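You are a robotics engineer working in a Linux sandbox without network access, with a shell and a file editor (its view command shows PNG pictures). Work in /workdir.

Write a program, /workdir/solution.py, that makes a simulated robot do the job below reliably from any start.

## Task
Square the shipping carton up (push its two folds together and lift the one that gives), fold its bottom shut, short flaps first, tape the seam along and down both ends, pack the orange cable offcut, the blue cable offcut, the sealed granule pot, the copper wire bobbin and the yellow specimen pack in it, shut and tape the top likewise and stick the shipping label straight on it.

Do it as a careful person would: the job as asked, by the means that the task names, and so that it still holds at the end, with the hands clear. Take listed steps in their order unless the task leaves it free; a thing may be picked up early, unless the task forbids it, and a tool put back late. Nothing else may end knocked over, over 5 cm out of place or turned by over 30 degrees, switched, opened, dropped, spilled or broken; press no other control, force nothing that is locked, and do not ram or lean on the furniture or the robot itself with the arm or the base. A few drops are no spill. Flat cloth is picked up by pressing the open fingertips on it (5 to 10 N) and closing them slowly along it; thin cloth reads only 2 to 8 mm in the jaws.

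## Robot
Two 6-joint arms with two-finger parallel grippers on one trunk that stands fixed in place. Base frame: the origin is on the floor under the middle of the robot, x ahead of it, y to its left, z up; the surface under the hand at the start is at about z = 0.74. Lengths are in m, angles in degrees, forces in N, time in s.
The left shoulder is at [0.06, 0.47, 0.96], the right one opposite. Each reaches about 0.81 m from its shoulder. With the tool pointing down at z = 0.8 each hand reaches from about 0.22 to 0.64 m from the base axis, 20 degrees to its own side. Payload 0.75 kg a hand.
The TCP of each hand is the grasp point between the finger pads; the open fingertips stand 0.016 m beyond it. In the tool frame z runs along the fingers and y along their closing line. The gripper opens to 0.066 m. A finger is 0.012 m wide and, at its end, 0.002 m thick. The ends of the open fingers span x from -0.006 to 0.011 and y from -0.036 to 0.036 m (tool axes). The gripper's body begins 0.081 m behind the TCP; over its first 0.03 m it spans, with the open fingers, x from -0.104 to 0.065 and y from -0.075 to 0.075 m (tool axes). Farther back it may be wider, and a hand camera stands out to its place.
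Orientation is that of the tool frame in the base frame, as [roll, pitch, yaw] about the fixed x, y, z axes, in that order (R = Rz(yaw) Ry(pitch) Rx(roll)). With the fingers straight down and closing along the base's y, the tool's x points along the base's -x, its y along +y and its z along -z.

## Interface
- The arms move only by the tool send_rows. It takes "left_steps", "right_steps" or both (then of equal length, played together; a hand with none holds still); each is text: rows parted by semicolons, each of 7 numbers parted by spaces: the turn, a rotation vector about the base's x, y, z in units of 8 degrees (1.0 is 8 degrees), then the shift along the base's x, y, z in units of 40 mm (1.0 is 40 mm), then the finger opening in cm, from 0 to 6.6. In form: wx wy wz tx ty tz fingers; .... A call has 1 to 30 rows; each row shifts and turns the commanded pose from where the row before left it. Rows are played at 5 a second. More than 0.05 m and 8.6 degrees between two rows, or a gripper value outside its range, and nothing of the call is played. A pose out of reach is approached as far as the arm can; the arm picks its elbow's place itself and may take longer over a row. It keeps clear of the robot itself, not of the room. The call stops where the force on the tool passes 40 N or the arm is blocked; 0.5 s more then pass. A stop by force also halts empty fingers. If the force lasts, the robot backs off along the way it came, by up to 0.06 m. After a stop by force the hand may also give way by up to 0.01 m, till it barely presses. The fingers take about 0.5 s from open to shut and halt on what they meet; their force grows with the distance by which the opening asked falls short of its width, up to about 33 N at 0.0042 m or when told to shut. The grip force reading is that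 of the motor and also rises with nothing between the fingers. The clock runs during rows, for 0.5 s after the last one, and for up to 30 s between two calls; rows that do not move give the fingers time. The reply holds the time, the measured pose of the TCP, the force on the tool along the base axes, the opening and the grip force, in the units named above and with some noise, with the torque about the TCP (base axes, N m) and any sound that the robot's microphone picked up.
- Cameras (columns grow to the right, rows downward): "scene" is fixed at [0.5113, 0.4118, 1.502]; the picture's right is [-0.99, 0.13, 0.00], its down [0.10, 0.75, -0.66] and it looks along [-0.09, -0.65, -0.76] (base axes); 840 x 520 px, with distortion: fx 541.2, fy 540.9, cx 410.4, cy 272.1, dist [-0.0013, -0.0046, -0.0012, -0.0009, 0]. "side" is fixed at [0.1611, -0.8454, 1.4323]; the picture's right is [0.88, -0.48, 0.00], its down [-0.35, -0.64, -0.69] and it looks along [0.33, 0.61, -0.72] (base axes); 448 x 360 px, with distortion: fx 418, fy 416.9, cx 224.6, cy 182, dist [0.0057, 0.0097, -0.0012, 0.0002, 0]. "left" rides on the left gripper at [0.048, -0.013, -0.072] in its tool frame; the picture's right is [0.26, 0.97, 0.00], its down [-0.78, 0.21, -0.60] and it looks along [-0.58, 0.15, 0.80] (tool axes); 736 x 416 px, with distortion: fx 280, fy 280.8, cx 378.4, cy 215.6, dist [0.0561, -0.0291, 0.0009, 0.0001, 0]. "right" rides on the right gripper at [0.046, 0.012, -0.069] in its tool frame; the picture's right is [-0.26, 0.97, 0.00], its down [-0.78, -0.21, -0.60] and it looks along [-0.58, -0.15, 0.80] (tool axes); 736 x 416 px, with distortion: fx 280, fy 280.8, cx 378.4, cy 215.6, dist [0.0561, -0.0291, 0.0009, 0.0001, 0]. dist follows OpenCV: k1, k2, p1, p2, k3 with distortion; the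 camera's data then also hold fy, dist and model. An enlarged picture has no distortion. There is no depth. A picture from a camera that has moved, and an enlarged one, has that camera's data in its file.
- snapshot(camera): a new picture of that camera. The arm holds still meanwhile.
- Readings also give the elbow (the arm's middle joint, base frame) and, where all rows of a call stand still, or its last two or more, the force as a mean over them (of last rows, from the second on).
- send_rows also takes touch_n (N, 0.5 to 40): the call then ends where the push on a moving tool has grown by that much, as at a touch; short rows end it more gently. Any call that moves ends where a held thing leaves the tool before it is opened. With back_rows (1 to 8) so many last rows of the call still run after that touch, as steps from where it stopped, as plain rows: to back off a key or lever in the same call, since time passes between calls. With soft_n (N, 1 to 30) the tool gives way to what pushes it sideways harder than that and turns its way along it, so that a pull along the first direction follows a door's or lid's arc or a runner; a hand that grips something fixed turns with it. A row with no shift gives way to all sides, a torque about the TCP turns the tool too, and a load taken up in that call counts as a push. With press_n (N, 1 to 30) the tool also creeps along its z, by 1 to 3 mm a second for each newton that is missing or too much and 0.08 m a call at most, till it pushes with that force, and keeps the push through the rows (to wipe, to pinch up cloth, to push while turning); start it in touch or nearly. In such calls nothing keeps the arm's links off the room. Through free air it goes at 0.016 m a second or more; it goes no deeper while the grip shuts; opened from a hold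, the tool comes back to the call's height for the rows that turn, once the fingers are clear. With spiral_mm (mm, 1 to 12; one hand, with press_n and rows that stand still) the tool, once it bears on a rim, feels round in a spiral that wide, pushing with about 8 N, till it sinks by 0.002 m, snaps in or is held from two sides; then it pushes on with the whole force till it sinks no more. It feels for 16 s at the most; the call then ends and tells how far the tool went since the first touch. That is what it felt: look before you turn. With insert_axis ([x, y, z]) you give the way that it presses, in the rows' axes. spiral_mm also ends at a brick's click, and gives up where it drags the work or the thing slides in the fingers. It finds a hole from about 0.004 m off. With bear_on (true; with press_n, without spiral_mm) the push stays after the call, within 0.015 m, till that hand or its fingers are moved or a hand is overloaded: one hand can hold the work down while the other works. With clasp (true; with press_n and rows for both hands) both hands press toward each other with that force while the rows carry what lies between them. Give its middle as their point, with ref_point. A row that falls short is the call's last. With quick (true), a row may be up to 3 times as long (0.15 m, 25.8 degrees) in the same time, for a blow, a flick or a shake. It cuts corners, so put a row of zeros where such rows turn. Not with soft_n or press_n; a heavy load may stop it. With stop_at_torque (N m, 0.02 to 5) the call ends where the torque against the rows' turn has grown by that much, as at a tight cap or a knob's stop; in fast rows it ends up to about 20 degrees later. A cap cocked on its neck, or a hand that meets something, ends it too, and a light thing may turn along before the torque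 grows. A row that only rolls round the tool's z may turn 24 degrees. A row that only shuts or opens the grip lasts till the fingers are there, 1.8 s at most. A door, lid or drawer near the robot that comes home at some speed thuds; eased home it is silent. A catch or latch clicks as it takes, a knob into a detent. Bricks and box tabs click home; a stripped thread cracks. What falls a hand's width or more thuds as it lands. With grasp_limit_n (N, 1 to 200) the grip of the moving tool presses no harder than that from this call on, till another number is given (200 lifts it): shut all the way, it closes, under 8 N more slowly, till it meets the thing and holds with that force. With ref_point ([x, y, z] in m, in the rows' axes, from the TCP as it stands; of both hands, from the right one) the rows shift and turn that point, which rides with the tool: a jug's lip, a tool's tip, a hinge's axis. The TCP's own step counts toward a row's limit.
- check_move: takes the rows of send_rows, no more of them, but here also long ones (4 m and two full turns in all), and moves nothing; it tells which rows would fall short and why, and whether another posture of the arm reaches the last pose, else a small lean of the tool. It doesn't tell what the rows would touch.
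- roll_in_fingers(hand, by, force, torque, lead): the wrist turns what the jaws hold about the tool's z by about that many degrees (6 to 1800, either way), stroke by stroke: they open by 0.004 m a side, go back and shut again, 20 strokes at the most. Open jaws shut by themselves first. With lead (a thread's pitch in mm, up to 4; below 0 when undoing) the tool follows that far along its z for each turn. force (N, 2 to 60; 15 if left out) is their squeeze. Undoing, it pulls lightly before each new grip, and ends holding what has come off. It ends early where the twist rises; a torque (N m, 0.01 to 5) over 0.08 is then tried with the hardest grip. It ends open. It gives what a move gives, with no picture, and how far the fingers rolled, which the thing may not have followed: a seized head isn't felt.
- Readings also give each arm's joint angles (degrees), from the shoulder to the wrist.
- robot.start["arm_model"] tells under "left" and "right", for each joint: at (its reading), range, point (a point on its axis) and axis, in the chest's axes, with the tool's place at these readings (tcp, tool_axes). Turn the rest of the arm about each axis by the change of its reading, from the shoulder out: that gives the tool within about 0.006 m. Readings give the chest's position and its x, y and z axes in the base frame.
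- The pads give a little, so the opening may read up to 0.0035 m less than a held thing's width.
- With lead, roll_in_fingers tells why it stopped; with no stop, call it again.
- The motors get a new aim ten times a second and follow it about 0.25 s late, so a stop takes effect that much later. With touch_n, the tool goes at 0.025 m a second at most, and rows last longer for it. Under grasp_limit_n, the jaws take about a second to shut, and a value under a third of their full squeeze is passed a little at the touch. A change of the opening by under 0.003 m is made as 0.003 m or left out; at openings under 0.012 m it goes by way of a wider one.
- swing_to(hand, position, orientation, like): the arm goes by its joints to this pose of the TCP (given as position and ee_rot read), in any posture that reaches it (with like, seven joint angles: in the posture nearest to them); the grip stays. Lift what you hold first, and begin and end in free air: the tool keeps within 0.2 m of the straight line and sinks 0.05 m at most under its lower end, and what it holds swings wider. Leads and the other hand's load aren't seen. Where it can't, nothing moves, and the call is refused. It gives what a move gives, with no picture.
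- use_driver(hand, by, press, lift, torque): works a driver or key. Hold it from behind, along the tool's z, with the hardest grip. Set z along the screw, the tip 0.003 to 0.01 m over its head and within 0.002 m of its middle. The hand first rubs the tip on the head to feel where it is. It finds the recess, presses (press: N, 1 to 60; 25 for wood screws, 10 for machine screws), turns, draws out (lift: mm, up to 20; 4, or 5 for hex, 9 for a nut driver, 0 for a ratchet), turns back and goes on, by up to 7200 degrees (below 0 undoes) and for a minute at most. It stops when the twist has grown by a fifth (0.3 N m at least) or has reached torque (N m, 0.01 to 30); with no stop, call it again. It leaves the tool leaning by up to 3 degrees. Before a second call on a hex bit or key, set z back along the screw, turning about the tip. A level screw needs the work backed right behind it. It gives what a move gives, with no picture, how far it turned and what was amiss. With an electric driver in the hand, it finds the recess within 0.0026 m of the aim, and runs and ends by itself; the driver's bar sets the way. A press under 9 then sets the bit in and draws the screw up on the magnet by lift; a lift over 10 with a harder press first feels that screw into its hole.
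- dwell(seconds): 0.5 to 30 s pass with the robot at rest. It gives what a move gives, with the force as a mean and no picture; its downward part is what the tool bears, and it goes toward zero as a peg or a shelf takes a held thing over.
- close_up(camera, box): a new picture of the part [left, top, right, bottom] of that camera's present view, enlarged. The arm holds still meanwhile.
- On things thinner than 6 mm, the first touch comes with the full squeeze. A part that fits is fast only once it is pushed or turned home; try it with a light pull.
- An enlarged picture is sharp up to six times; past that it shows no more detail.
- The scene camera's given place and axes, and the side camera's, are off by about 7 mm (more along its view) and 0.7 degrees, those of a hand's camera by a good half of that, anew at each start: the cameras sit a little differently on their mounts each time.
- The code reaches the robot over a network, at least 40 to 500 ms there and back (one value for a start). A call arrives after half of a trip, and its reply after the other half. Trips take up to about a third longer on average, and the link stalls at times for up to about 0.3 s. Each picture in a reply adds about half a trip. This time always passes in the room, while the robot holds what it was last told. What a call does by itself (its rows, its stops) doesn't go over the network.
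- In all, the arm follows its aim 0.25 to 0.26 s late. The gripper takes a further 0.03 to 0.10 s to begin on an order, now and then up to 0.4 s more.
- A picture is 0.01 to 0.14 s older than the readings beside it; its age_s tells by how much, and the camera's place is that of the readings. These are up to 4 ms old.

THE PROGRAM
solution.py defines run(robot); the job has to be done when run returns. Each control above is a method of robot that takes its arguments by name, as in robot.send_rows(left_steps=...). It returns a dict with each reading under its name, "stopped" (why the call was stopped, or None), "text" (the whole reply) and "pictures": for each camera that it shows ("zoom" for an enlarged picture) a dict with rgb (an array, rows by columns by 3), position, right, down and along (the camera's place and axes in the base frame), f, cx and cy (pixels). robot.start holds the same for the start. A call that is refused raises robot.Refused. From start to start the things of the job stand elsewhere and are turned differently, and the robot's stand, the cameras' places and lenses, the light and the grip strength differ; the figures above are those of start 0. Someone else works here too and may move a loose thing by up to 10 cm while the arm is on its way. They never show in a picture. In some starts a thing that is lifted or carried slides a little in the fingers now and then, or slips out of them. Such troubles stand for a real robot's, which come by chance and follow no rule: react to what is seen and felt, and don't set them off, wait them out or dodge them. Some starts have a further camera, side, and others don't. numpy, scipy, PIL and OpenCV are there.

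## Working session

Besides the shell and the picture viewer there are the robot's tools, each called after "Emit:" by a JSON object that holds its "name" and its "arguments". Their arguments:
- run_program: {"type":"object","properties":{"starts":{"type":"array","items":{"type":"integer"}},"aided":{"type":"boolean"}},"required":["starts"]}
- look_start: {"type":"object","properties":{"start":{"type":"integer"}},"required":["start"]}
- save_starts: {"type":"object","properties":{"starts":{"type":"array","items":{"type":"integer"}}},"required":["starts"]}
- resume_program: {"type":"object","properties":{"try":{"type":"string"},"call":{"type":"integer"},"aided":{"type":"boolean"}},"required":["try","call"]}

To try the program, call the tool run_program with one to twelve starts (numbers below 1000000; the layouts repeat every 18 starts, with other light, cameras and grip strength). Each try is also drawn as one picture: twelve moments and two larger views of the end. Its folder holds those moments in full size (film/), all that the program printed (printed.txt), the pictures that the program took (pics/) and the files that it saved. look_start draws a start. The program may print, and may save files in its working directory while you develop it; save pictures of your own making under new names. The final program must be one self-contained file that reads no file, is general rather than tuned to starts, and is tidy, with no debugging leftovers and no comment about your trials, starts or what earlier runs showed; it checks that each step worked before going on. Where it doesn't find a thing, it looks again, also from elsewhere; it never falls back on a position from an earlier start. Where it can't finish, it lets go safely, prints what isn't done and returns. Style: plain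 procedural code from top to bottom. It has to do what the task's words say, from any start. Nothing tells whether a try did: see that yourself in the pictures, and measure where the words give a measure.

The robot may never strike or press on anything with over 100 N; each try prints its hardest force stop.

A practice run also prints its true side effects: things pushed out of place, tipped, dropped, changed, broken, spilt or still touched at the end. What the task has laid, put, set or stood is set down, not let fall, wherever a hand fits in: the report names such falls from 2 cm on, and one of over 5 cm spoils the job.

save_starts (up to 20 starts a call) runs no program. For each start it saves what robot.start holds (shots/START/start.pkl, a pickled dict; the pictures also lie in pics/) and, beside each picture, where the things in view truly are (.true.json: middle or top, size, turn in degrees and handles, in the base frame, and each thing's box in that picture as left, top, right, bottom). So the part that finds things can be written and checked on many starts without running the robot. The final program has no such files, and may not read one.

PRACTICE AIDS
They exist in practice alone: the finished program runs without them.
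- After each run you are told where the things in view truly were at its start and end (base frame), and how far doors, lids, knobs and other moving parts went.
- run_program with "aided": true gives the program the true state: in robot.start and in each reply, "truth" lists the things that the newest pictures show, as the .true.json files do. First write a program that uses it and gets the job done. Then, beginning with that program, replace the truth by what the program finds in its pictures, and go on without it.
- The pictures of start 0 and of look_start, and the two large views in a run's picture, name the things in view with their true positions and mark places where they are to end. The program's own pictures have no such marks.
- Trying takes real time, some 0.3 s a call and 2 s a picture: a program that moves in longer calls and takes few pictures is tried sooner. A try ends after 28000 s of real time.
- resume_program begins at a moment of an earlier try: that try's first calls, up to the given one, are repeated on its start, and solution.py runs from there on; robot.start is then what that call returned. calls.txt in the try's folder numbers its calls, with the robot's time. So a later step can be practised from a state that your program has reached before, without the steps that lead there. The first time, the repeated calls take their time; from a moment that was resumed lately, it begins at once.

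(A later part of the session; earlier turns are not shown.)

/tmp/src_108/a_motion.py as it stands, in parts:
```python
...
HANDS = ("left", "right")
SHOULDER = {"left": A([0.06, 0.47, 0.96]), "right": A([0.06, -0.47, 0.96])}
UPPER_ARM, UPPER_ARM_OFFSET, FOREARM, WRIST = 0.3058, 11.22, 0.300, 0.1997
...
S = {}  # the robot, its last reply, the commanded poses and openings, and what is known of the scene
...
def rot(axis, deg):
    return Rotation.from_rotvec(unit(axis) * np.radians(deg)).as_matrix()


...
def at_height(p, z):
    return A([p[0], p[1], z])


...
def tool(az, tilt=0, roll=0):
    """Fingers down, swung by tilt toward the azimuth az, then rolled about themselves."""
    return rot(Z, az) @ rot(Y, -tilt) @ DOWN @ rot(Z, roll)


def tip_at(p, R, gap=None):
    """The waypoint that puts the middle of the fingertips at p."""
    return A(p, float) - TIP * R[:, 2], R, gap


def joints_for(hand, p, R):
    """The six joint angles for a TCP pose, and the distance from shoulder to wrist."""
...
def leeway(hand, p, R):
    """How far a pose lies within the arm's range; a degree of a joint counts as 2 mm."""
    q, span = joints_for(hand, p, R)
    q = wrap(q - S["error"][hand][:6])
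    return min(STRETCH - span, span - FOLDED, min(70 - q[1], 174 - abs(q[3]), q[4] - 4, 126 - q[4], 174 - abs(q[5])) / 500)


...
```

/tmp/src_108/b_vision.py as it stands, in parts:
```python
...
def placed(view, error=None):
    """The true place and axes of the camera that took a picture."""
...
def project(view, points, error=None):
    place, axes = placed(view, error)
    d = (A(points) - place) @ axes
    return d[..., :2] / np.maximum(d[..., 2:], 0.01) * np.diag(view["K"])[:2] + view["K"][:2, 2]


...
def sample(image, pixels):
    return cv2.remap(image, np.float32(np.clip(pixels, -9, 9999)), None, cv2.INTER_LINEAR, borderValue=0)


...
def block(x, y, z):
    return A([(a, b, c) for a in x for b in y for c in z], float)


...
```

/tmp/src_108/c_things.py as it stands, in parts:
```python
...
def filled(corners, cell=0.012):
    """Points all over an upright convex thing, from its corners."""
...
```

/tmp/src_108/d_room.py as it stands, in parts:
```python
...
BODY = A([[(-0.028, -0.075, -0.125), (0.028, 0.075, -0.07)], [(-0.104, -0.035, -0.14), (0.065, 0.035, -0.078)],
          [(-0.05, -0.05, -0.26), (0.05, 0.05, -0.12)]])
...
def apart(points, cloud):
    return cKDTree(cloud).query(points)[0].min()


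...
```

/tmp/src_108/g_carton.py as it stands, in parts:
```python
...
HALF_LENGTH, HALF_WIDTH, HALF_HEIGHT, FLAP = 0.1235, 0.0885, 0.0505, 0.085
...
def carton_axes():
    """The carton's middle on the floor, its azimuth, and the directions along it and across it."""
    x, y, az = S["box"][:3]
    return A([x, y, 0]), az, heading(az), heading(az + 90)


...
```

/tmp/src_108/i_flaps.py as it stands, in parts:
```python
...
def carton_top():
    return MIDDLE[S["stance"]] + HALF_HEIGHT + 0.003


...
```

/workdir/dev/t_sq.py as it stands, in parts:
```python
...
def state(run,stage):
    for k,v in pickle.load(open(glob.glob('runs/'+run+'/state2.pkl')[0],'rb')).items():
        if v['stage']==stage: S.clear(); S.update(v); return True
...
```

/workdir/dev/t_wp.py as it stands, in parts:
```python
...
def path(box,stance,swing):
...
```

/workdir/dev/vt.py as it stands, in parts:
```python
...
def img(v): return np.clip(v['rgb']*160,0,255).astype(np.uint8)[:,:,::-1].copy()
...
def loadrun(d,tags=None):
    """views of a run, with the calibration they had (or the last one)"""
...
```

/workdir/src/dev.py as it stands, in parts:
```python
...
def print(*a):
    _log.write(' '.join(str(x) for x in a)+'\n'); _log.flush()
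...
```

```bash
cd /workdir && ls runs/109_start121/pics | grep scene.png | tail -30 | tr '\n' ' '; cat dev/t_wp2.py; python3 - <<'EOF'
import glob,cv2,numpy as np,os
f=sorted(glob.glob('/workdir/runs/109_start121/pics/*scene.png'),key=lambda s:int(os.path.basename(s).split('_')[0]))
g=sorted(glob.glob('/workdir/runs/109_start131/pics/*scene.png'),key=lambda s:int(os.path.basename(s).split('_')[0]))
cv2.imwrite('/tmp/a.png',np.vstack([cv2.imread(f[-8]),cv2.imread(g[-5])]))
EOF
```

```text
612_scene.png 614_scene.png 617_scene.png 620_scene.png 622_scene.png 624_scene.png 627_scene.png 630_scene.png 632_scene.png 634_scene.png 636_scene.png 638_scene.png 640_scene.png 642_scene.png 644_scene.png 646_scene.png 648_scene.png 650_scene.png 652_scene.png 654_scene.png 656_scene.png 658_scene.png 660_scene.png 662_scene.png 664_scene.png 666_scene.png 668_scene.png 670_scene.png 672_scene.png 713_scene.png exec(open("dev/t_wp.py").read().rsplit("if __name__",1)[0])
def others(box,stance):
    S['box']=np.r_[box,0,90,90,50,50]; S['stance']=stance
    centre, az, e, n = carton_axes(); top=at_height(centre,carton_top()); o={}
    o['hold']=[('left',tip_at(top+Z*d+e*a,tool(az,48),OPEN)) for d,a in((0.075,0),(-0.02,0),(-0.02,-0.07))]+[('left',tip_at(top+Z*d,tool(-90,48),0)) for d in (0.075,-0.02)]
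    def fl(out,hinge,facing,ts):
        middle, ways = at_height(S["box"], carton_top() - hinge[1]), {"left": -out, "right": out}
        return [(h,tip_at(middle + way * hinge[0] + rot(np.cross(way, Z), t) @ (0.064 * Z + 0.004 * way)+Z*up, facing(h, t), 0)) for h, way in ways.items() for t,up in ts]
    o['short']=fl(e,(0.12,0.006),lambda hand,t:tool(az, np.interp(t, (90, 140), (36, 23))) if hand == "left" else tool(az + 180, 18),[(-37,0.05),(-37,0),(0,0),(60,0),(90,0),(120,0),(147,0)])
    o['long']=fl(-n,(0.0865,0.002),lambda hand,t:tool(-85, 48) if hand == "left" else tool(az + 127, 40),[(-30,0.05),(-30,0),(0,0),(60,0),(98,0)])
    o['grip']=[p for l in(0,0.06) for p in flap_grips(np.r_[box,0],{h:SPLAY for h in HANDS},0.06,l).items()]
    return o
def report(box,cloud,tree):
    s=str(box)
    for stance in('bottom up','upright'):
        P=path(box,stance,47); o=others(box,stance)
        s+=' | tape lee %d room %d gun %d/%d '%(min(leeway('right',*p) for p in P)*1e3,min(room(*p,0.02,cloud) for p in P)*1e3,*[1e3*min(tree.query(p+S['load']['right']@R.T)[0].min() for p,R in Q) for Q in (P[:4],P[4:])])
        s+=' '.join('%s %d/%d'%(k,1e3*min(leeway(h,*p[:2]) for h,p in v),1e3*min(room(*p,cloud) for h,p in v)) for k,v in o.items())
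    print(s)
state('099_start67','longs'); S['clouds']['leaflet']=frame(0.502,-0.33,2)(leaflet_sheet(0.235,0.012)).reshape(-1,3); cloud=obstacles('carton',GUN,*ITEMS); tree=cKDTree(cloud)
for box in ([.351,-.164,-47],[.335,-.188,-53],[.325,-.2,-57],[.32,-.2,-59],[.32,-.21,-61],[.32,-.22,-63],[.31,-.21,-60]): report(box,cloud,tree)
for lean in (61,55,50):
  FIRST_LEAN=lean
  for box,st in (([.351,-.164,-47],'bottom up'),([.325,-.2,-57],'upright')):
    p,R=path(box,st,47)[0]; q=(cloud-p)@R; b=np.maximum(BODY[:, :1] - q, q - BODY[:, 1:]).max(2); print(lean,st,p,b.min(1).round(3).tolist(),[q[k].round(3).tolist() for k in b.argmin(1)])
```

View /tmp/a.png

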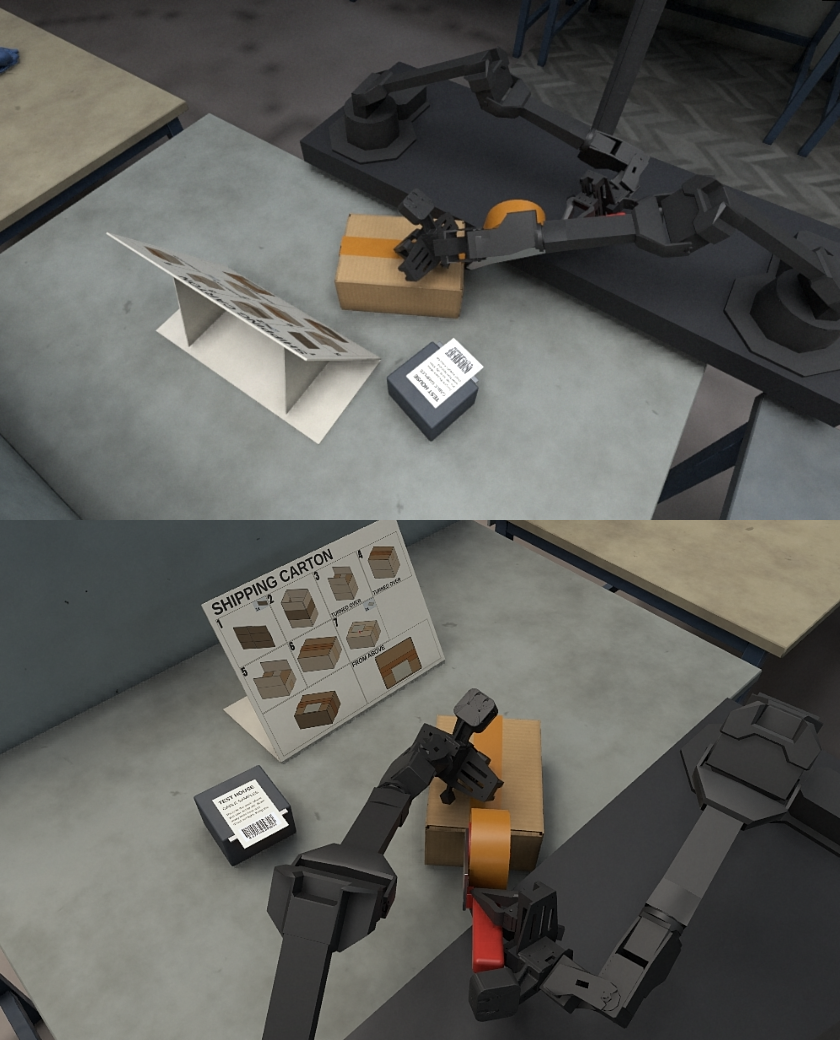

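```bash
cd /workdir && for s in 121 131 139 157; do echo == $s; grep "open_flat" runs/109_start$s/trace.txt | sed 's/<square_up:[0-9]*//; s/travel:[0-9]*<//' | cut -c1-170; awk '/MARK dragged/{f=1} /MARK opened/{f=0} f' runs/109_start$s/log.txt | grep -v STOP | cut -c1-120; grep "goal\|FLAT" runs/109_start$s/log.txt; done
```

```text
== 121
75 t140 open_flat:1292 l(316 -71 753) e(-2 11 -12) F(-4 6 3) g0.0 r(339 -522 772) e(-3 0 3) F(-6 4 4) g13.2
77 t141 settle:263<open_flat:1293 l(317 -83 763) e(-2 -2 -3) F(-3 6 0) g0.0 r(340 -521 769) e(-1 1 -1) F(-6 2 4) g13.2
78 t142 settle:263<open_flat:1293 l(319 -80 765) e(0 1 0) F(5 -11 -5) g0.0
79 t143 open_flat:1294 l(318 -83 743) e(-1 -1 5) F(-3 6 4) g0.0 r(342 -523 745) e(1 0 2) F(-10 4 18) g11.3
81 t146 open_flat:1296 l(320 -92 743) e(1 3 6) F(-10 25 13) g0.0 r(343 -508 745) e(2 -12 2) F(3 -18 2) g11.5
84 t155 open_flat:1312 r(339 -383 901) e(3 -2 0) F(0 -3 -1) g31.7
86 t158 open_flat:1313 l(327 -124 743) e(0 0 0) F(-3 6 4) g0.0 r(342 -382 910) e(0 0 0) F(2 -1 2) g31.4 STOP stopped in row 12 (left hand): the force on the tool passed i
88 t160 open_flat:1314 r(344 -401 900) e(0 0 0) F(-2 0 5) g66.0 STOP stopped in row 7 (right hand): the force on the tool passed its limit 
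112 t201 open_flat:1292 l(312 -76 757) e(-6 5 -9) F(-5 8 4) g0.0 r(344 -518 771) e(0 3 2) F(-6 4 4) g13.2
114 t202 settle:263<open_flat:1293 l(319 -80 763) e(1 0 -3) F(-4 8 2) g0.0 r(344 -522 769) e(0 -1 -1) F(-4 3 4) g13.2
115 t203 open_flat:1294 l(317 -85 743) e(-1 -4 4) F(-3 6 7) g0.0 r(345 -519 745) e(1 2 3) F(-8 0 13) g12.5
117 t206 open_flat:1296 l(321 -91 743) e(2 3 6) F(-10 29 16) g0.0 r(347 -507 745) e(4 -12 2) F(6 -21 -1) g10.6
120 t215 open_flat:1312 r(342 -380 901) e(3 -1 0) F(0 -3 -2) g32.4
122 t219 open_flat:1313 l(328 -143 744) e(6 4 -2) F(-3 12 7) g0.0 r(338 -376 906) e(3 -4 -1) F(-2 -5 -4) g31.7
124 t221 open_flat:1317 r(339 -374 902) e(3 -2 1) F(2 -4 10) g32.2
126 t223 open_flat:1318 l(314 8 880) e(2 -5 4) F(5 -7 -4) g0.0
128 t227 open_flat:1319 r(336 -283 862) e(6 0 6) F(-8 -9 14) g31.9
131 t258 open_flat:1321 r(337 -391 910) e(0 -1 -1) F(8 1 -1) g32.6
133 t261 open_flat:1322 r(341 -420 948) e(3 -1 -3) F(1 1 -6) g32.4
135 t265 sees_carton:1140<open_flat:1324 l(288 -49 1026) e(3 -7 1) F(-5 12 -4) g66.0 r(316 -453 1059) e(3 -1 -3) F(2 0 -4) g66.0
MARK dragged call 74 t= 137.1
   T 76 C(324 -218 742) yaw-87 W=2
   T 80 C(324 -218 742) yaw-87 W=2
   T 82 C(325 -211 742) yaw-87 W=2
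   T 85 C(326 -213 743) yaw-87 W=79
   T 87 C(333 -245 744) yaw-88 W=91
   T 89 C(332 -259 742) yaw-88 W=94
MARK cleared call 94 t= 172.7
goal [  0.33  -0.3  -87.  ]
  FLAT 318 -245 -90.1 true 316 -280 -90.0
  FLAT 341 -299 -93.1 true 341 -302 -93.0
  FLAT 331 -299 -86.6 true 329 -301 -87.0
MARK dragged call 111 t= 198.0
   T 113 C(325 -216 742) yaw-87 W=2
   T 116 C(325 -216 742) yaw-87 W=2
   T 118 C(326 -210 742) yaw-87 W=2
   T 121 C(328 -213 743) yaw-87 W=80
   T 123 C(333 -282 746) yaw-88 W=107
   T 125 C(332 -288 746) yaw-88 W=110
   T 127 C(331 -289 742) yaw-88 W=110
   T 129 C(330 -265 742) yaw-86 W=135
   T 132 C(330 -268 742) yaw-86 W=96
   T 134 C(330 -268 742) yaw-86 W=94
  BOX 137 lying 334 -261 -86 4 0 0 0 0 163/294
   T  C(330 -268 742) yaw-86 W=94
goal [  0.33  -0.3  -87.  ]
  FLAT 261 -314 -84.6 true 261 -318 -84.0
  FLAT 330 -300 -87.0 true 328 -303 -87.0
goal [  0.33  -0.3  -87.  ]
  FLAT 318 -245 -90.1 true 316 -280 -90.0
  FLAT 341 -299 -93.1 true 341 -302 -93.0
  FLAT 331 -299 -86.6 true 329 -301 -87.0
== 131
73 t142 open_flat:1292 l(375 7 759) e(-6 8 -7) F(-6 7 3) g0.0 r(337 -439 771) e(-4 1 1) F(-5 2 4) g13.0
75 t143 settle:263<open_flat:1293 l(379 -2 763) e(-2 0 -3) F(-7 8 2) g0.0 r(341 -441 768) e(-1 0 -1) F(-5 1 2) g13.0
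76 t144 settle:263<open_flat:1293 l(383 0 765) e(2 1 -1) F(0 0 -4) g0.0
77 t146 open_flat:1294 l(380 -2 741) e(-1 -1 2) F(-7 9 7) g0.0 r(344 -440 749) e(2 1 6) F(-11 1 20) g11.4
79 t148 open_flat:1296 l(382 -12 740) e(2 2 3) F(-8 12 8) g0.0 r(343 -415 748) e(-1 -1 1) F(4 -4 -4) g13.0
81 t154 open_flat:1312 r(363 -388 871) e(0 0 0) F(-2 1 2) g16.1 STOP stopped in row 26 (right hand): the force on the tool passed its limit
83 t158 open_flat:1314 r(342 -452 780) e(2 3 6) F(-10 8 25) g62.9
99 t185 open_flat:1292 l(384 6 754) e(-7 8 -12) F(-6 7 4) g0.0 r(316 -436 774) e(-3 1 5) F(2 -2 4) g12.5
101 t186 settle:263<open_flat:1293 l(391 -2 764) e(0 0 -1) F(-8 8 3) g0.0 r(320 -438 769) e(0 -1 -1) F(-5 1 5) g12.5
102 t188 open_flat:1294 l(394 -5 742) e(3 -2 4) F(-2 1 4) g0.0 r(319 -437 744) e(0 0 2) F(-9 -5 20) g11.7
104 t190 open_flat:1296 l(394 -11 740) e(5 4 3) F(-9 18 9) g0.0 r(323 -420 744) e(0 -9 1) F(-2 -21 10) g11.4
107 t200 open_flat:1312 r(346 -296 902) e(2 -2 3) F(-6 -3 0) g32.2
109 t204 open_flat:1313 l(387 -61 740) e(6 6 -5) F(-6 13 3) g0.0 r(346 -293 904) e(2 -3 -1) F(-4 -4 2) g31.7
111 t205 open_flat:1317 r(343 -290 899) e(0 0 -1) F(1 -1 10) g32.5
113 t208 open_flat:1318 l(409 87 879) e(3 -4 3) F(8 -5 -4) g0.0
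115 t212 open_flat:1319 r(362 -204 861) e(4 -2 7) F(-7 -10 17) g32.0
118 t243 open_flat:1321 r(340 -305 907) e(-1 2 -2) F(4 4 4) g32.8
120 t245 open_flat:1322 r(337 -339 945) e(1 -2 -4) F(1 1 -5) g32.5
122 t250 sees_carton:1140<open_flat:1324 l(335 -4 1061) e(8 -6 0) F(-8 14 -8) g66.0 r(351 -347 1004) e(1 0 -3) F(-7 -2 -4) g66.0
MARK dragged call 72 t= 139.4
   T 74 C(370 -131 742) yaw-95 W=2
   T 78 C(370 -131 742) yaw-95 W=2
   T 80 C(370 -129 743) yaw-95 W=2
   T 82 C(377 -122 780) yaw-93 W=2
   T 84 C(376 -129 742) yaw-93 W=2
MARK cleared call 89 t= 169.6
goal [  0.36  -0.22 -99.  ]
  FLAT 370 -232 -92.2 true 371 -230 -92.0
  FLAT 355 -218 -99.4 true 357 -215 -99.0
MARK dragged call 98 t= 182.7
   T 100 C(370 -131 742) yaw-99 W=2
   T 103 C(370 -131 742) yaw-99 W=2
   T 105 C(372 -126 742) yaw-99 W=2
   T 108 C(373 -127 744) yaw-100 W=79
   T 110 C(360 -198 746) yaw-100 W=107
   T 112 C(356 -209 747) yaw-100 W=113
   T 114 C(355 -209 742) yaw-100 W=111
   T 116 C(362 -182 742) yaw-99 W=135
   T 119 C(357 -192 742) yaw-99 W=99
   T 121 C(357 -192 742) yaw-99 W=94
  BOX 124 lying 358 -189 -100 4 0 1 -1 0 251/293
   T  C(357 -192 742) yaw-99 W=94
goal [  0.36  -0.22 -99.  ]
  FLAT 426 -177 -94.5 true 426 -174 -94.0
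  FLAT 362 -219 -95.1 true 363 -216 -95.0
goal [  0.36  -0.22 -99.  ]
  FLAT 370 -232 -92.2 true 371 -230 -92.0
  FLAT 355 -218 -99.4 true 357 -215 -99.0
== 139
75 t150 open_flat:1292 l(313 -73 753) e(-6 8 -12) F(-4 8 3) g0.0 r(337 -523 768) e(-5 -1 -2) F(-6 4 4) g12.8
77 t151 settle:263<open_flat:1293 l(320 -83 763) e(1 -1 -3) F(-2 4 -3) g0.0 r(340 -521 768) e(-2 2 -1) F(-2 2 -5) g12.8
78 t152 settle:263<open_flat:1293 l(318 -82 764) e(-1 0 -1) F(6 -11 -6) g0.0
79 t154 open_flat:1294 l(320 -84 743) e(1 -2 4) F(-4 8 5) g0.0 r(344 -522 746) e(2 0 3) F(-7 3 9) g12.2
81 t157 open_flat:1296 l(322 -92 743) e(2 3 5) F(-9 24 12) g0.0 r(344 -506 746) e(3 -10 2) F(6 -17 -4) g10.9
84 t166 open_flat:1312 r(340 -382 903) e(4 -3 1) F(1 -2 -6) g31.4
86 t171 open_flat:1313 l(328 -146 743) e(5 2 -3) F(-4 14 6) g0.0 r(339 -380 909) e(5 -7 2) F(0 -5 -4) g31.0
88 t173 open_flat:1317 r(337 -378 906) e(2 -5 2) F(1 -5 5) g31.0
90 t175 open_flat:1318 l(316 7 883) e(2 -5 7) F(4 -7 -4) g0.0
92 t180 open_flat:1319 r(333 -287 864) e(4 -3 4) F(-4 -5 3) g31.7
95 t211 open_flat:1321 r(337 -394 913) e(2 -3 0) F(9 1 0) g31.7
97 t214 open_flat:1322 r(341 -423 955) e(4 -3 1) F(1 1 -6) g31.7
99 t219 sees_carton:1140<open_flat:1324 l(273 2 1059) e(3 -9 8) F(-4 9 -5) g65.9 r(363 -428 1008) e(5 -3 1) F(-7 0 -4) g65.6
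MARK dragged call 74 t= 147.1
   T 76 C(324 -214 742) yaw-87 W=2
   T 80 C(324 -214 742) yaw-87 W=2
   T 82 C(325 -210 742) yaw-87 W=2
   T 85 C(326 -213 743) yaw-87 W=79
   T 87 C(333 -282 746) yaw-88 W=104
   T 89 C(332 -286 746) yaw-88 W=107
   T 91 C(327 -278 742) yaw-88 W=104
   T 93 C(328 -268 742) yaw-87 W=135
   T 96 C(329 -267 742) yaw-87 W=94
   T 98 C(329 -267 742) yaw-87 W=94
  BOX 101 lying 333 -263 -87 4 0 0 0 0 204/270
   T  C(329 -267 742) yaw-87 W=94
goal [  0.33  -0.3  -87.  ]
  FLAT 262 -318 -84.7 true 261 -318 -84.0
  FLAT 330 -300 -87.0 true 328 -299 -87.0
== 157
76 t145 open_flat:1292 l(312 -72 755) e(-6 8 -10) F(-4 8 3) g0.0 r(341 -522 768) e(-1 0 -1) F(-5 4 3) g13.0
78 t146 settle:263<open_flat:1293 l(319 -82 764) e(1 -1 -2) F(-4 6 3) g0.0
79 t148 open_flat:1294 l(318 -84 743) e(0 -2 4) F(-2 6 6) g0.0 r(340 -521 745) e(-2 1 3) F(-8 1 12) g12.5
81 t150 open_flat:1296 l(321 -91 743) e(2 4 5) F(-10 25 15) g0.0 r(341 -505 746) e(0 -10 2) F(5 -18 -3) g10.5
84 t160 open_flat:1312 r(334 -379 902) e(1 -1 1) F(-1 -1 -5) g31.5
86 t163 open_flat:1313 l(327 -122 743) e(0 0 0) F(-2 4 -1) g0.0 r(338 -380 909) e(0 0 0) F(0 -1 1) g31.8 STOP stopped in row 10 (left hand): the force on the tool passed 
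88 t165 open_flat:1314 r(339 -399 898) e(0 0 0) F(-1 -1 5) g66.0 STOP stopped in row 7 (right hand): the force on the tool passed its limit 
110 t203 open_flat:1292 l(315 -76 755) e(-7 8 -10) F(-4 9 4) g0.0 r(335 -522 770) e(-2 2 0) F(-6 3 3) g12.5
112 t205 settle:263<open_flat:1293 l(324 -83 764) e(2 1 -2) F(-6 10 3) g0.0 r(337 -524 769) e(-1 0 0) F(-6 4 3) g12.5
113 t206 open_flat:1294 l(320 -86 743) e(-2 -2 4) F(-4 6 5) g0.0 r(339 -524 745) e(2 0 2) F(-9 2 12) g11.8
115 t209 open_flat:1296 l(323 -94 742) e(0 2 5) F(-10 26 15) g0.0 r(340 -509 745) e(3 -11 1) F(4 -17 -1) g10.5
118 t218 open_flat:1312 r(338 -385 901) e(3 -3 0) F(2 -2 -6) g31.8
120 t222 open_flat:1313 l(329 -148 743) e(5 1 -3) F(-2 8 5) g0.0 r(334 -381 908) e(2 -7 1) F(-1 -5 -3) g31.0
122 t224 open_flat:1317 r(334 -380 904) e(2 -5 1) F(-1 -4 7) g31.5
124 t226 open_flat:1318 l(319 6 879) e(0 -4 4) F(4 -7 -4) g0.0
126 t231 open_flat:1319 r(332 -291 862) e(3 -4 4) F(-7 -6 7) g31.8
129 t262 open_flat:1321 r(333 -397 911) e(0 -4 -2) F(7 1 -2) g32.0
131 t264 open_flat:1322 r(336 -426 952) e(2 -4 -1) F(1 1 -6) g32.0
133 t269 sees_carton:1140<open_flat:1324 l(287 -53 1028) e(2 -8 3) F(-5 12 -5) g65.8 r(317 -458 1061) e(4 -3 -1) F(1 1 -5) g66.0
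MARK dragged call 75 t= 142.1
   T 77 C(325 -217 742) yaw-87 W=2
   T 80 C(325 -217 742) yaw-87 W=2
   T 82 C(326 -209 742) yaw-87 W=2
   T 85 C(326 -213 743) yaw-87 W=80
   T 87 C(332 -242 744) yaw-87 W=90
   T 89 C(332 -254 742) yaw-88 W=92
MARK cleared call 94 t= 177.8
goal [  0.33  -0.3  -87.  ]
  FLAT 323 -275 -89.8 true 319 -282 -91.0
  FLAT 351 -272 -93.0 true 352 -274 -93.0
  FLAT 330 -302 -88.0 true 330 -304 -88.0
MARK dragged call 109 t= 200.7
   T 111 C(327 -219 742) yaw-88 W=2
   T 114 C(327 -219 742) yaw-88 W=2
   T 116 C(328 -213 742) yaw-88 W=2
   T 119 C(329 -216 743) yaw-88 W=79
   T 121 C(332 -285 746) yaw-90 W=105
   T 123 C(332 -289 746) yaw-90 W=108
   T 125 C(328 -287 742) yaw-89 W=106
   T 127 C(328 -272 742) yaw-88 W=135
   T 130 C(329 -270 742) yaw-88 W=95
   T 132 C(329 -270 742) yaw-88 W=94
  BOX 135 lying 332 -263 -88 4 0 0 0 0 185/277
   T  C(329 -270 742) yaw-88 W=94
goal [  0.33  -0.3  -87.  ]
  FLAT 261 -315 -84.7 true 261 -318 -84.0
  FLAT 330 -300 -86.9 true 329 -302 -87.0
goal [  0.33  -0.3  -87.  ]
  FLAT 323 -275 -89.8 true 319 -282 -91.0
  FLAT 351 -272 -93.0 true 352 -274 -93.0
  FLAT 330 -302 -88.0 true 330 -304 -88.0
```

```bash
cd /workdir && awk '$1>=195 && $1<=256 || (/rip/ && p>=195 && p<=256) {print} !/rip/{p=$1}' runs/109_start157/trace.txt | sed 's/<tape_up:[0-9]*//' | cut -c1-150 | tail -48; awk '/MARK longs /{f=1} /MARK pics /{f=0} f' runs/109_start157/log.txt | cut -c1-130; cat dev/t_sq.py | head -30; cat dev/t_wp.py
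```

```text
206 t432 touch:253<take_gun:1546 r(348 -670 787) e(1 0 1) F(-5 3 5) g45.0
207 t435 touch:253<take_gun:1546 r(365 -673 746) e(0 0 0) F(-4 2 4) g45.0
208 t438 grip:243<take_gun:1547 r(366 -674 746) e(1 0 0) F(-6 4 4) g22.0
209 t442 take_gun:1548 r(363 -672 838) e(-3 2 -9) F(8 -5 -8) g22.0
210 t445 take_gun:1549 r(364 -674 918) e(-2 0 -9) F(1 0 -12) g22.0
211 t446 grip:243<take_gun:1550 r(364 -674 919) e(-3 -1 -8) F(1 -2 -10) g22.0
213 t455 travel:777<sees_gun:1576 r(387 -221 1191) e(3 -2 -7) F(-1 0 0) g22.0
214 t456 travel:777<look_from:810<sees_gun:1584 l(208 -8 1231) e(1 -5 1) F(1 -9 6) g66.0
216 t461 travel:777<tape_seam:1622 r(537 -427 943) e(-3 -1 -1) F(1 -1 0) g22.0
217 t462 settle:263<tape_seam:1623 r(540 -425 939) e(0 1 -5) F(-10 4 -2) g22.0
218 t463 settle:263<tape_seam:1623 r(541 -426 940) e(1 -1 -4) F(0 1 -9) g22.0
219 t463 settle:263<tape_seam:1623 r(539 -426 943) e(-1 0 0) F(12 -5 -7) g22.0
220 t466 travel:777<hold_down:1610<tape_seam:1624 l(332 -171 994) e(0 7 -10) F(-4 13 -2) g66.0
221 t470 hold_down:1611<tape_seam:1624 l(331 -185 938) e(-1 -6 47) F(1 -4 22) g66.0
222 t472 roll:1604<tape_wall:1617<tape_seam:1625 r(532 -413 947) e(1 0 1) F(11 -6 -7) g22.0
   rip x1
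223 t474 roll:1604<tape_wall:1617<tape_seam:1625 r(528 -411 949) e(3 -8 4) F(16 -10 -6) g22.2
   rip x2
224 t480 roll:1604<tape_wall:1620<tape_seam:1625 r(524 -405 1003) e(3 -6 0) F(4 -3 -9) g23.5
225 t482 tape_seam:1626 l(292 -126 939) e(0 -4 33) F(2 -8 9) g66.0
227 t489 roll:1604<tape_seam:1627 r(438 -274 1140) e(6 1 4) F(2 0 -8) g22.0
228 t490 settle:263<tape_seam:1628 r(431 -276 1135) e(-2 0 -1) F(9 3 1) g22.0
   rip x1
229 t493 roll:1604<tape_seam:1629 r(428 -279 1119) e(-3 -2 19) F(7 2 11) g22.0
   rip x3
230 t497 roll:1604<tape_seam:1630 r(391 -228 1119) e(-2 -3 19) F(3 -1 5) g22.0
231 t499 tape_seam:1631 l(421 -30 1010) e(-1 -1 5) F(0 1 -6) g66.0
   rip x4
   rip x2
233 t510 roll:1604<tape_seam:1632 r(292 -85 1122) e(0 0 24) F(-1 -6 5) g22.0
235 t518 roll:1604<tape_seam:1633 r(176 79 1036) e(-5 3 -7) F(3 -19 -6) g22.0
236 t520 travel:777<hold_down:1610<tape_seam:1634 l(331 -178 1003) e(-1 1 -1) F(-8 16 -4) g0.0
237 t525 hold_down:1611<tape_seam:1634 l(334 -186 937) e(1 -7 46) F(7 -11 23) g0.0
238 t528 roll:1604<tape_seam:1635 r(176 79 1004) e(-6 3 -7) F(0 -1 -7) g22.0
239 t529 roll:1604<tape_wall:1617<tape_seam:1636 r(188 73 1002) e(-3 2 -9) F(-4 24 -5) g22.0
240 t531 roll:1604<tape_wall:1617<tape_seam:1636 r(193 65 1004) e(-5 3 -8) F(-4 21 -5) g22.0
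   rip x1
241 t532 roll:1604<tape_wall:1617<tape_seam:1636 r(194 61 1004) e(-7 4 -8) F(-4 23 -5) g22.2
242 t535 roll:1604<tape_wall:1620<tape_seam:1636 r(196 55 980) e(-8 2 -3) F(-3 12 -2) g23.0
243 t541 roll:1604<tape_seam:1637 r(222 22 1175) e(-4 9 -4) F(1 1 -10) g22.7
244 t543 tape_seam:1638 l(463 -85 992) e(1 0 1) F(-12 12 -3) g0.0
246 t554 travel:777<put_gun_down:1564 r(362 -669 857) e(-5 3 10) F(-1 -2 1) g22.0
247 t559 put_gun_down:1566 r(368 -675 751) e(2 -2 2) F(-3 1 2) g22.0
248 t561 grip:243<let_go:940<put_gun_down:1568 r(368 -674 751) e(2 -2 2) F(-2 3 1) g45.0
249 t562 let_go:941<put_gun_down:1568 r(342 -670 812) e(0 -1 0) F(6 -5 -4) g45.0
251 t572 travel:777<sees_carton:1140<see_carton:1149 l(306 5 1077) e(1 -2 10) F(5 -7 2) g66.0 r(311 -459 1155) e(4 -5 4) F(-6 0 -8) g66.0
254 t574 travel:777<look_from:810<shows_tape:1645 l(249 -41 968) e(0 3 -2) F(1 -2 4) g66.0
256 t578 travel:777<look_from:810<take_gun:1540 r(309 -680 996) e(-1 0 -2) F(-6 5 -2) g66.0
MARK longs call 200 t= 418.7
  GUN 215 48 0 -3 0 -7 39/57 grip 20.6
    ~ 243 snap
  BOX 253 bottom up 335 -185 -54 0 84 86 83 84 200/236
   T  C(263 -236 876) yaw-54 W=90 bb=90 fb=90 lb=92 rb=92
  NO TAPE 255 left
  GUN 270 49 0 -1 0 -5 33/57 grip 20.5
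    ~ 298 snap
  BOX 308 bottom up 339 -190 -54 0 83 86 83 84 214/254
   T  C(266 -241 876) yaw-54 W=90 bb=90 fb=90 lb=93 rb=93
exec(open('dev/vt.py').read())
RUNS=['093_start54','099_start73','099_start74','093_start57','099_start58','099_start77','093_start60','099_start79','099_start80','093_start63','099_start64','099_start65','099_start66','099_start67','099_start86','093_start69','099_start70','093_start71']
def state(run,stage):
    for k,v in pickle.load(open(glob.glob('runs/'+run+'/state2.pkl')[0],'rb')).items():
        if v['stage']==stage: S.clear(); S.update(v); return True
def f3(v,k=1000): return ' '.join('%d'%round(x*k) for x in v)
if __name__=='__main__':
  new=at_folds
  def old(flat, clear, z):
    middle, reach = at_height(flat, z), heading(flat[2]) * (FOLD + clear)
    return {"left": knife(middle - reach, flat[2], 33, 0), "right": knife(middle + reach, flat[2] + 180, 35, 0.013)}
  for run in RUNS:
    state(run,'survey'); out=[]
    for at_folds in (old,new):
        g=squaring_place(); cloud=obstacles('flat',*ITEMS); P=at_folds(g,0.015,TABLE+0.02); Q=at_folds(g,0.015,TABLE)
        out.append('%s %d  '%(f3(g[:2]),g[2])+' '.join('%s lee %d room %d/%d'%(h[0],leeway(h,*P[h][:2])*1e3,room(*P[h],cloud)*1e3,room(*Q[h],cloud)*1e3) for h in HANDS))
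    print(run,' | '.join(out))
exec(open('dev/t_sq.py').read().split("if __name__")[0])
def path(box,stance,swing):
    S['box']=np.r_[box,0,90,90,50,50]; S['stance']=stance; note_gun([swing,0,0,0,0.])
    centre, az, e, n = carton_axes()
    top, wall = at_height(centre, carton_top()), HALF_LENGTH + ROLLER_RADIUS
    def roller(along, up, lean, press=0):
        p = top + e * along + Z * up
        return roller_at(p - press * give("right", p) * (1.3 * Z + 0.3 * n), -e, lean)
    pts=[(wall+.02,-.04,FIRST_LEAN),(wall-.02,-.046,FIRST_LEAN),(wall,.04,50),(.104,.012,0,14),(-.04,.012,0,14),(-.118,.012,-5,14),(-.125,.03,-10),(-wall-.014,.015,LAST_LEAN),(-wall+.02,-.055,LAST_LEAN),(-wall-.03,-.045,-50),(-wall-.04,.08,-25)]
    return [roller(*p) for p in pts]
if __name__=='__main__':
  state('099_start67','longs'); print(S['box'],S['at']['leaflet']); cloud=obstacles('carton',GUN,*ITEMS); tree=cKDTree(cloud)
  for stance in('bottom up','upright'):
    for box in ([.35,-.17,-47],[.32,-.17,-47],[.30,-.17,-47],[.33,-.17,-57],[.33,-.17,-67],[.35,-.17,-67],[.35,-.17,-77],[.31,-.17,-57],[.31,-.14,-57]):
        for swing in (47,):
            P=path(box,stance,swing)
            print(stance,box,'lee',[int(leeway('right',*p)*1000) for p in P],'room',[int(1e3*room(*p,0.02,cloud)) for p in P[:3]],'gun',[int(1e3*tree.query(p+S['load']['right']@R.T)[0].min()) for p,R in P])
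```

```bash
cd /workdir && cat > /tmp/v.py <<'EOF'
exec(open('/workdir/dev/vt.py').read())
V=loadrun('109_start157',['shows_tape'])
ims=[]
for v in V[:3]:
    print(v['file'],v['extra']['box'])
    S['box']=v['extra']['box']; S['stance']='bottom up'
    centre, _, e, n = carton_axes(); top = at_height(centre, carton_top() - 0.004); im=img(v)
    out=-e if v['camera']=='left' else e
    for line in (np.linspace(top, top + out * 0.112, 12), top + out * HALF_LENGTH - np.outer(np.linspace(0.014, 0.034, 5), Z)):
        px=project(v,line + np.multiply.outer((0, 0.05, -0.05), n)[:, None])
        print(sample(np.float32(v['strength']),px))
        for q in px.reshape(-1,2): cv2.circle(im,tuple(np.int32(q)),1,(255,0,0),-1)
    ims.append(im)
cv2.imwrite('/tmp/a.png',np.vstack(ims[:2]))
EOF
python3 /tmp/v.py
```

```text
/workdir/runs/109_start157/pics/292_left.png [  0.34  -0.18 -54.16   0.17  84.08  85.67  82.88  83.7 ]
[[0.99 1.   1.01 0.98 1.03 1.03 1.03 1.   1.   1.   1.01 1.  ]
 [0.32 0.32 0.33 0.33 0.34 0.34 0.32 0.33 0.33 0.32 0.33 0.51]
 [0.32 0.33 0.32 0.32 0.33 0.29 0.19 0.16 0.28 0.19 0.2  0.1 ]]
[[0.84 0.82 0.79 0.83 0.46]
 [0.35 0.34 0.34 0.34 0.34]
 [0.31 0.32 0.32 0.33 0.33]]
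/workdir/runs/109_start157/pics/294_right.png [  0.34  -0.18 -54.16   0.17  84.08  85.67  82.88  83.7 ]
[[0. 0. 0. 0. 0. 0. 0. 0. 0. 0. 0. 0.]
 [0. 0. 0. 0. 0. 0. 0. 0. 0. 0. 0. 0.]
 [0. 0. 0. 0. 0. 0. 0. 0. 0. 0. 0. 0.]]
[[0. 0. 0. 0. 0.]
 [0. 0. 0. 0. 0.]
 [0. 0. 0. 0. 0.]]
/workdir/runs/109_start157/pics/351_left.png [  0.34  -0.19 -54.11   0.06  83.12  85.54  82.54  83.82]
[[1.   1.   1.02 1.02 1.01 0.99 1.01 1.   1.01 1.02 1.01 0.96]
 [0.32 0.32 0.33 0.33 0.34 0.33 0.33 0.33 0.33 0.33 0.33 0.43]
 [0.32 0.32 0.32 0.33 0.33 0.31 0.32 0.17 0.21 0.2  0.18 0.13]]
[[0.79 0.81 0.74 0.74 0.75]
 [0.34 0.33 0.33 0.33 0.33]
 [0.33 0.34 0.32 0.32 0.33]]
```

View /tmp/a.png

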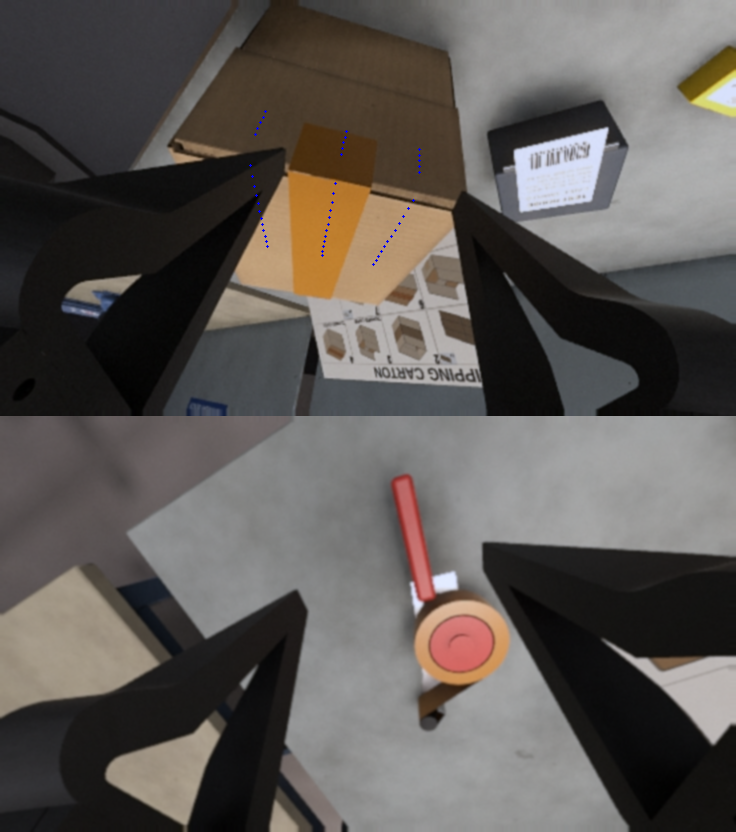

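```bash
cd /workdir; cat > dev/t_arm.py <<'EOF'
exec(open("dev/t_wp.py").read().rsplit("if __name__",1)[0])
def armpts(hand,p,R):
    q=joints_for(hand,p,R)[0]; el=SHOULDER[hand]+UPPER_ARM*(rot(Z,q[0])@rot(Y,q[1]+UPPER_ARM_OFFSET)@Z); w=p-WRIST*R[:,2]
    return np.linspace(el,w,25)
def handpts(p,R): return p+np.concatenate([filled(block(*b.T),0.015) for b in BODY]+[block((-.01,.01),(-.02,.02),(-.06,-.03,0.016))])@R.T
def clear(L,Rr):
    gun=Rr[0]+S['load']['right']@Rr[1].T; rh=handpts(*Rr); lh=handpts(*L); la=armpts('left',*L); ra=armpts('right',*Rr)
    return [int(1e3*apart(a,b)) for a,b in ((la,rh),(la,ra),(lh,rh),(lh,gun),(la,gun))]
state('099_start67','longs'); S['error']={h:np.zeros(15) for h in HANDS}
for box,st in (([.32,-.197,-61],'upright'),([.335,-.185,-54],'bottom up'),([.35,-.165,-47],'upright'),([.385,-.165,-47],'upright'),([.385,-.19,-47],'bottom up')):
    P=path(box,st,47); centre,az,e,n=carton_axes(); top=at_height(centre,carton_top()); print(box,st)
    for name,pt,R in [('old',top,tool(-90,48))]+[('al%g as%g d%d t%d'%(al,asd,d,t),top+al*e+asd*n,tool(az-d,t)) for al,asd,d,t in ((-.04,0,50,48),(-.04,0,60,48),(-.03,.02,55,48),(-.05,.02,60,48),(-.05,.02,60,40),(-.05,.03,65,48),(-.03,.03,55,48),(-.06,.02,65,44))]:
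        Ls=[tip_at(pt+Z*d,R)[:2] for d in (0.075,0)]
        print('  %-22s'%name,'lee',int(1e3*min(leeway('left',*l) for l in Ls+[tip_at(pt-Z*.04,R)[:2]])),np.min([clear(l,r) for l in Ls for r in P[7:10]],0),'leaving',clear(Ls[1],P[10]))
EOF
python3 dev/t_arm.py
```

```text
[0.32, -0.197, -61] upright
  old                    lee 18 [ 54 215  65   3  71] leaving [88, 288, 53, 4, 68]
  al-0.04 as0 d50 t48    lee 20 [ 82 241  78   3 110] leaving [114, 309, 84, 7, 111]
  al-0.04 as0 d60 t48    lee -2 [ 87 246  96   2 120] leaving [130, 332, 107, 7, 124]
  al-0.03 as0.02 d55 t48 lee -1 [ 93 253 105  15 126] leaving [138, 337, 115, 11, 134]
  al-0.05 as0.02 d60 t48 lee 5 [ 98 257  97  11 133] leaving [140, 335, 119, 12, 141]
  al-0.05 as0.02 d60 t40 lee -7 [ 87 247  97  12 119] leaving [124, 327, 96, 9, 124]
  al-0.05 as0.03 d65 t48 lee -8 [105 265 108  20 136] leaving [157, 357, 129, 29, 153]
  al-0.03 as0.03 d55 t48 lee -2 [ 98 258 111  24 131] leaving [145, 343, 123, 17, 142]
  al-0.06 as0.02 d65 t44 lee -3 [ 95 255  95   9 130] leaving [136, 336, 113, 15, 137]
[0.335, -0.185, -54] bottom up
  old                    lee 1 [ 91 253  88   3  91] leaving [120, 332, 67, 5, 86]
  al-0.04 as0 d50 t48    lee 16 [107 268  78   3 117] leaving [132, 340, 84, 7, 113]
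  al-0.04 as0 d60 t48    lee -4 [119 279  96   2 133] leaving [149, 359, 107, 7, 130]
  al-0.03 as0.02 d55 t48 lee -2 [126 285 105  15 144] leaving [156, 365, 115, 11, 142]
  al-0.05 as0.02 d60 t48 lee 5 [129 289  97  11 150] leaving [158, 364, 119, 12, 149]
  al-0.05 as0.02 d60 t40 lee -11 [120 280  97  12 134] leaving [142, 354, 96, 9, 131]
  al-0.05 as0.03 d65 t48 lee -6 [138 298 108  20 163] leaving [173, 380, 129, 29, 164]
  al-0.03 as0.03 d55 t48 lee -2 [131 291 111  24 153] leaving [162, 370, 123, 17, 151]
  al-0.06 as0.02 d65 t44 lee -4 [128 288  95   9 148] leaving [154, 363, 113, 15, 146]
[0.35, -0.165, -47] upright
  old                    lee 27 [126 290 110   7 112] leaving [122, 328, 84, 2, 103]
  al-0.04 as0 d50 t48    lee 38 [133 297  78   3 118] leaving [126, 328, 84, 7, 113]
  al-0.04 as0 d60 t48    lee 30 [144 308  96   2 138] leaving [141, 342, 107, 7, 131]
  al-0.03 as0.02 d55 t48 lee 32 [152 315 105  15 150] leaving [149, 348, 115, 11, 143]
  al-0.05 as0.02 d60 t48 lee 36 [157 320  97  11 155] leaving [154, 350, 119, 12, 149]
  al-0.05 as0.02 d60 t40 lee 34 [147 310  97  12 143] leaving [137, 337, 96, 9, 131]
  al-0.05 as0.03 d65 t48 lee 31 [166 329 108  20 172] leaving [167, 361, 129, 29, 167]
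  al-0.03 as0.03 d55 t48 lee 32 [158 321 111  24 159] leaving [157, 353, 123, 17, 153]
  al-0.06 as0.02 d65 t44 lee 35 [156 319  95   9 155] leaving [150, 347, 113, 15, 147]
[0.385, -0.165, -47] upright
  old                    lee 12 [114 277 110   7 110] leaving [122, 331, 84, 2, 102]
  al-0.04 as0 d50 t48    lee 31 [121 284  78   3 118] leaving [125, 327, 84, 7, 113]
  al-0.04 as0 d60 t48    lee 19 [131 294  96   2 136] leaving [140, 344, 107, 7, 131]
  al-0.03 as0.02 d55 t48 lee 21 [139 301 105  15 147] leaving [148, 349, 115, 11, 143]
  al-0.05 as0.02 d60 t48 lee 26 [143 306  97  11 154] leaving [152, 350, 119, 12, 149]
  al-0.05 as0.02 d60 t40 lee 14 [133 296  97  12 140] leaving [135, 338, 96, 9, 131]
  al-0.05 as0.03 d65 t48 lee 19 [153 315 108  20 169] leaving [166, 363, 129, 29, 166]
  al-0.03 as0.03 d55 t48 lee 22 [145 307 111  24 156] leaving [155, 354, 123, 17, 152]
  al-0.06 as0.02 d65 t44 lee 21 [142 305  95   9 152] leaving [148, 348, 113, 15, 147]
[0.385, -0.19, -47] bottom up
  old                    lee -27 [108 283 110   7 109] leaving [156, 373, 84, 2, 103]
  al-0.04 as0 d50 t48    lee 0 [121 287  78   3 118] leaving [144, 358, 84, 7, 113]
  al-0.04 as0 d60 t48    lee -20 [133 302  96   2 136] leaving [165, 380, 107, 7, 131]
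  al-0.03 as0.02 d55 t48 lee -17 [142 309 105  15 148] leaving [170, 385, 115, 11, 143]
  al-0.05 as0.02 d60 t48 lee -8 [148 312  97  11 154] leaving [171, 384, 119, 12, 149]
  al-0.05 as0.02 d60 t40 lee -27 [134 302  97  12 138] leaving [159, 376, 96, 9, 131]
  al-0.05 as0.03 d65 t48 lee -19 [160 322 108  20 170] leaving [188, 401, 129, 29, 167]
  al-0.03 as0.03 d55 t48 lee -16 [150 315 111  24 157] leaving [177, 390, 123, 17, 153]
  al-0.06 as0.02 d65 t44 lee -18 [146 312  95   9 152] leaving [168, 383, 113, 15, 147]
```

```bash
cd /workdir && cat > dev/t_tlen.py <<'EOF'
exec(open('/workdir/dev/vt.py').read())
rows=[]
for d in sys.argv[1:]:
    V=loadrun(d,['shows_tape']); out=[]; ims=[]
    for v in V:
        S['box']=v['extra']['box']; 
        if S['box'][4]<60: continue
        place=placed(v)[0]; centre, az, e, n = carton_axes()
        o=-e if v['camera']=='left' else e
        if abs((place-centre)@n)>0.25 or (place-centre)@o<0.1 or place[1]<-0.6: continue
        best=None
        S['stance']='upright' if v['reply']['time_s']>900 else 'bottom up'
        top = at_height(centre, carton_top() - 0.004)
        g=top+o*HALF_LENGTH+np.multiply.outer(np.arange(0.01,-0.085,-0.001),Z)[:,None]+np.multiply.outer(np.arange(-0.06,0.06,0.001),n)[None]
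        px=project(v,g); st=sample(np.float32(v['strength']),px); im=sample(img(v),px)
        m=st[:,50:70].mean(1)>np.median(st[:,:12])+0.2; k=[i for i in range(20,len(m)) if not m[i]]
        out.append('%s%s:%s'%(S['stance'][0],v['camera'][0],k[0]-10 if k else 85)); ims.append(im)
    print(d,*out); ims=(ims+[ims[0]*0]*8)[:7]; rows.append(np.hstack(ims))
cv2.imwrite('/tmp/a.png',np.vstack(rows))
EOF
python3 dev/t_tlen.py 107_start100 107_start108 107_start111 107_start114 107_start117 107_start105 107_start107 109_start131 109_start157 109_start139
```

```text
107_start100 bl:59 br:57 bl:85 bl:10 ul:85 ur:85
107_start108 bl:58 br:58 bl:85 bl:10 ul:85 ur:42
107_start111 bl:37 br:56 bl:85 bl:39 ul:62 ur:85
107_start114 bl:59 br:58 bl:85 bl:10 ul:85 ur:85
107_start117 bl:57 br:59 bl:85 bl:10 ul:85 ur:85
107_start105 bl:56 br:58 bl:85 bl:10 ul:85 ur:85
107_start107 bl:58 br:55 bl:85 bl:10 ul:85 ur:85
109_start131 bl:59 br:59 bl:85 bl:10 ul:85 ur:85
109_start157 bl:34 bl:54 br:55 bl:61 bl:10
109_start139 bl:55 br:57 bl:26 bl:10
```

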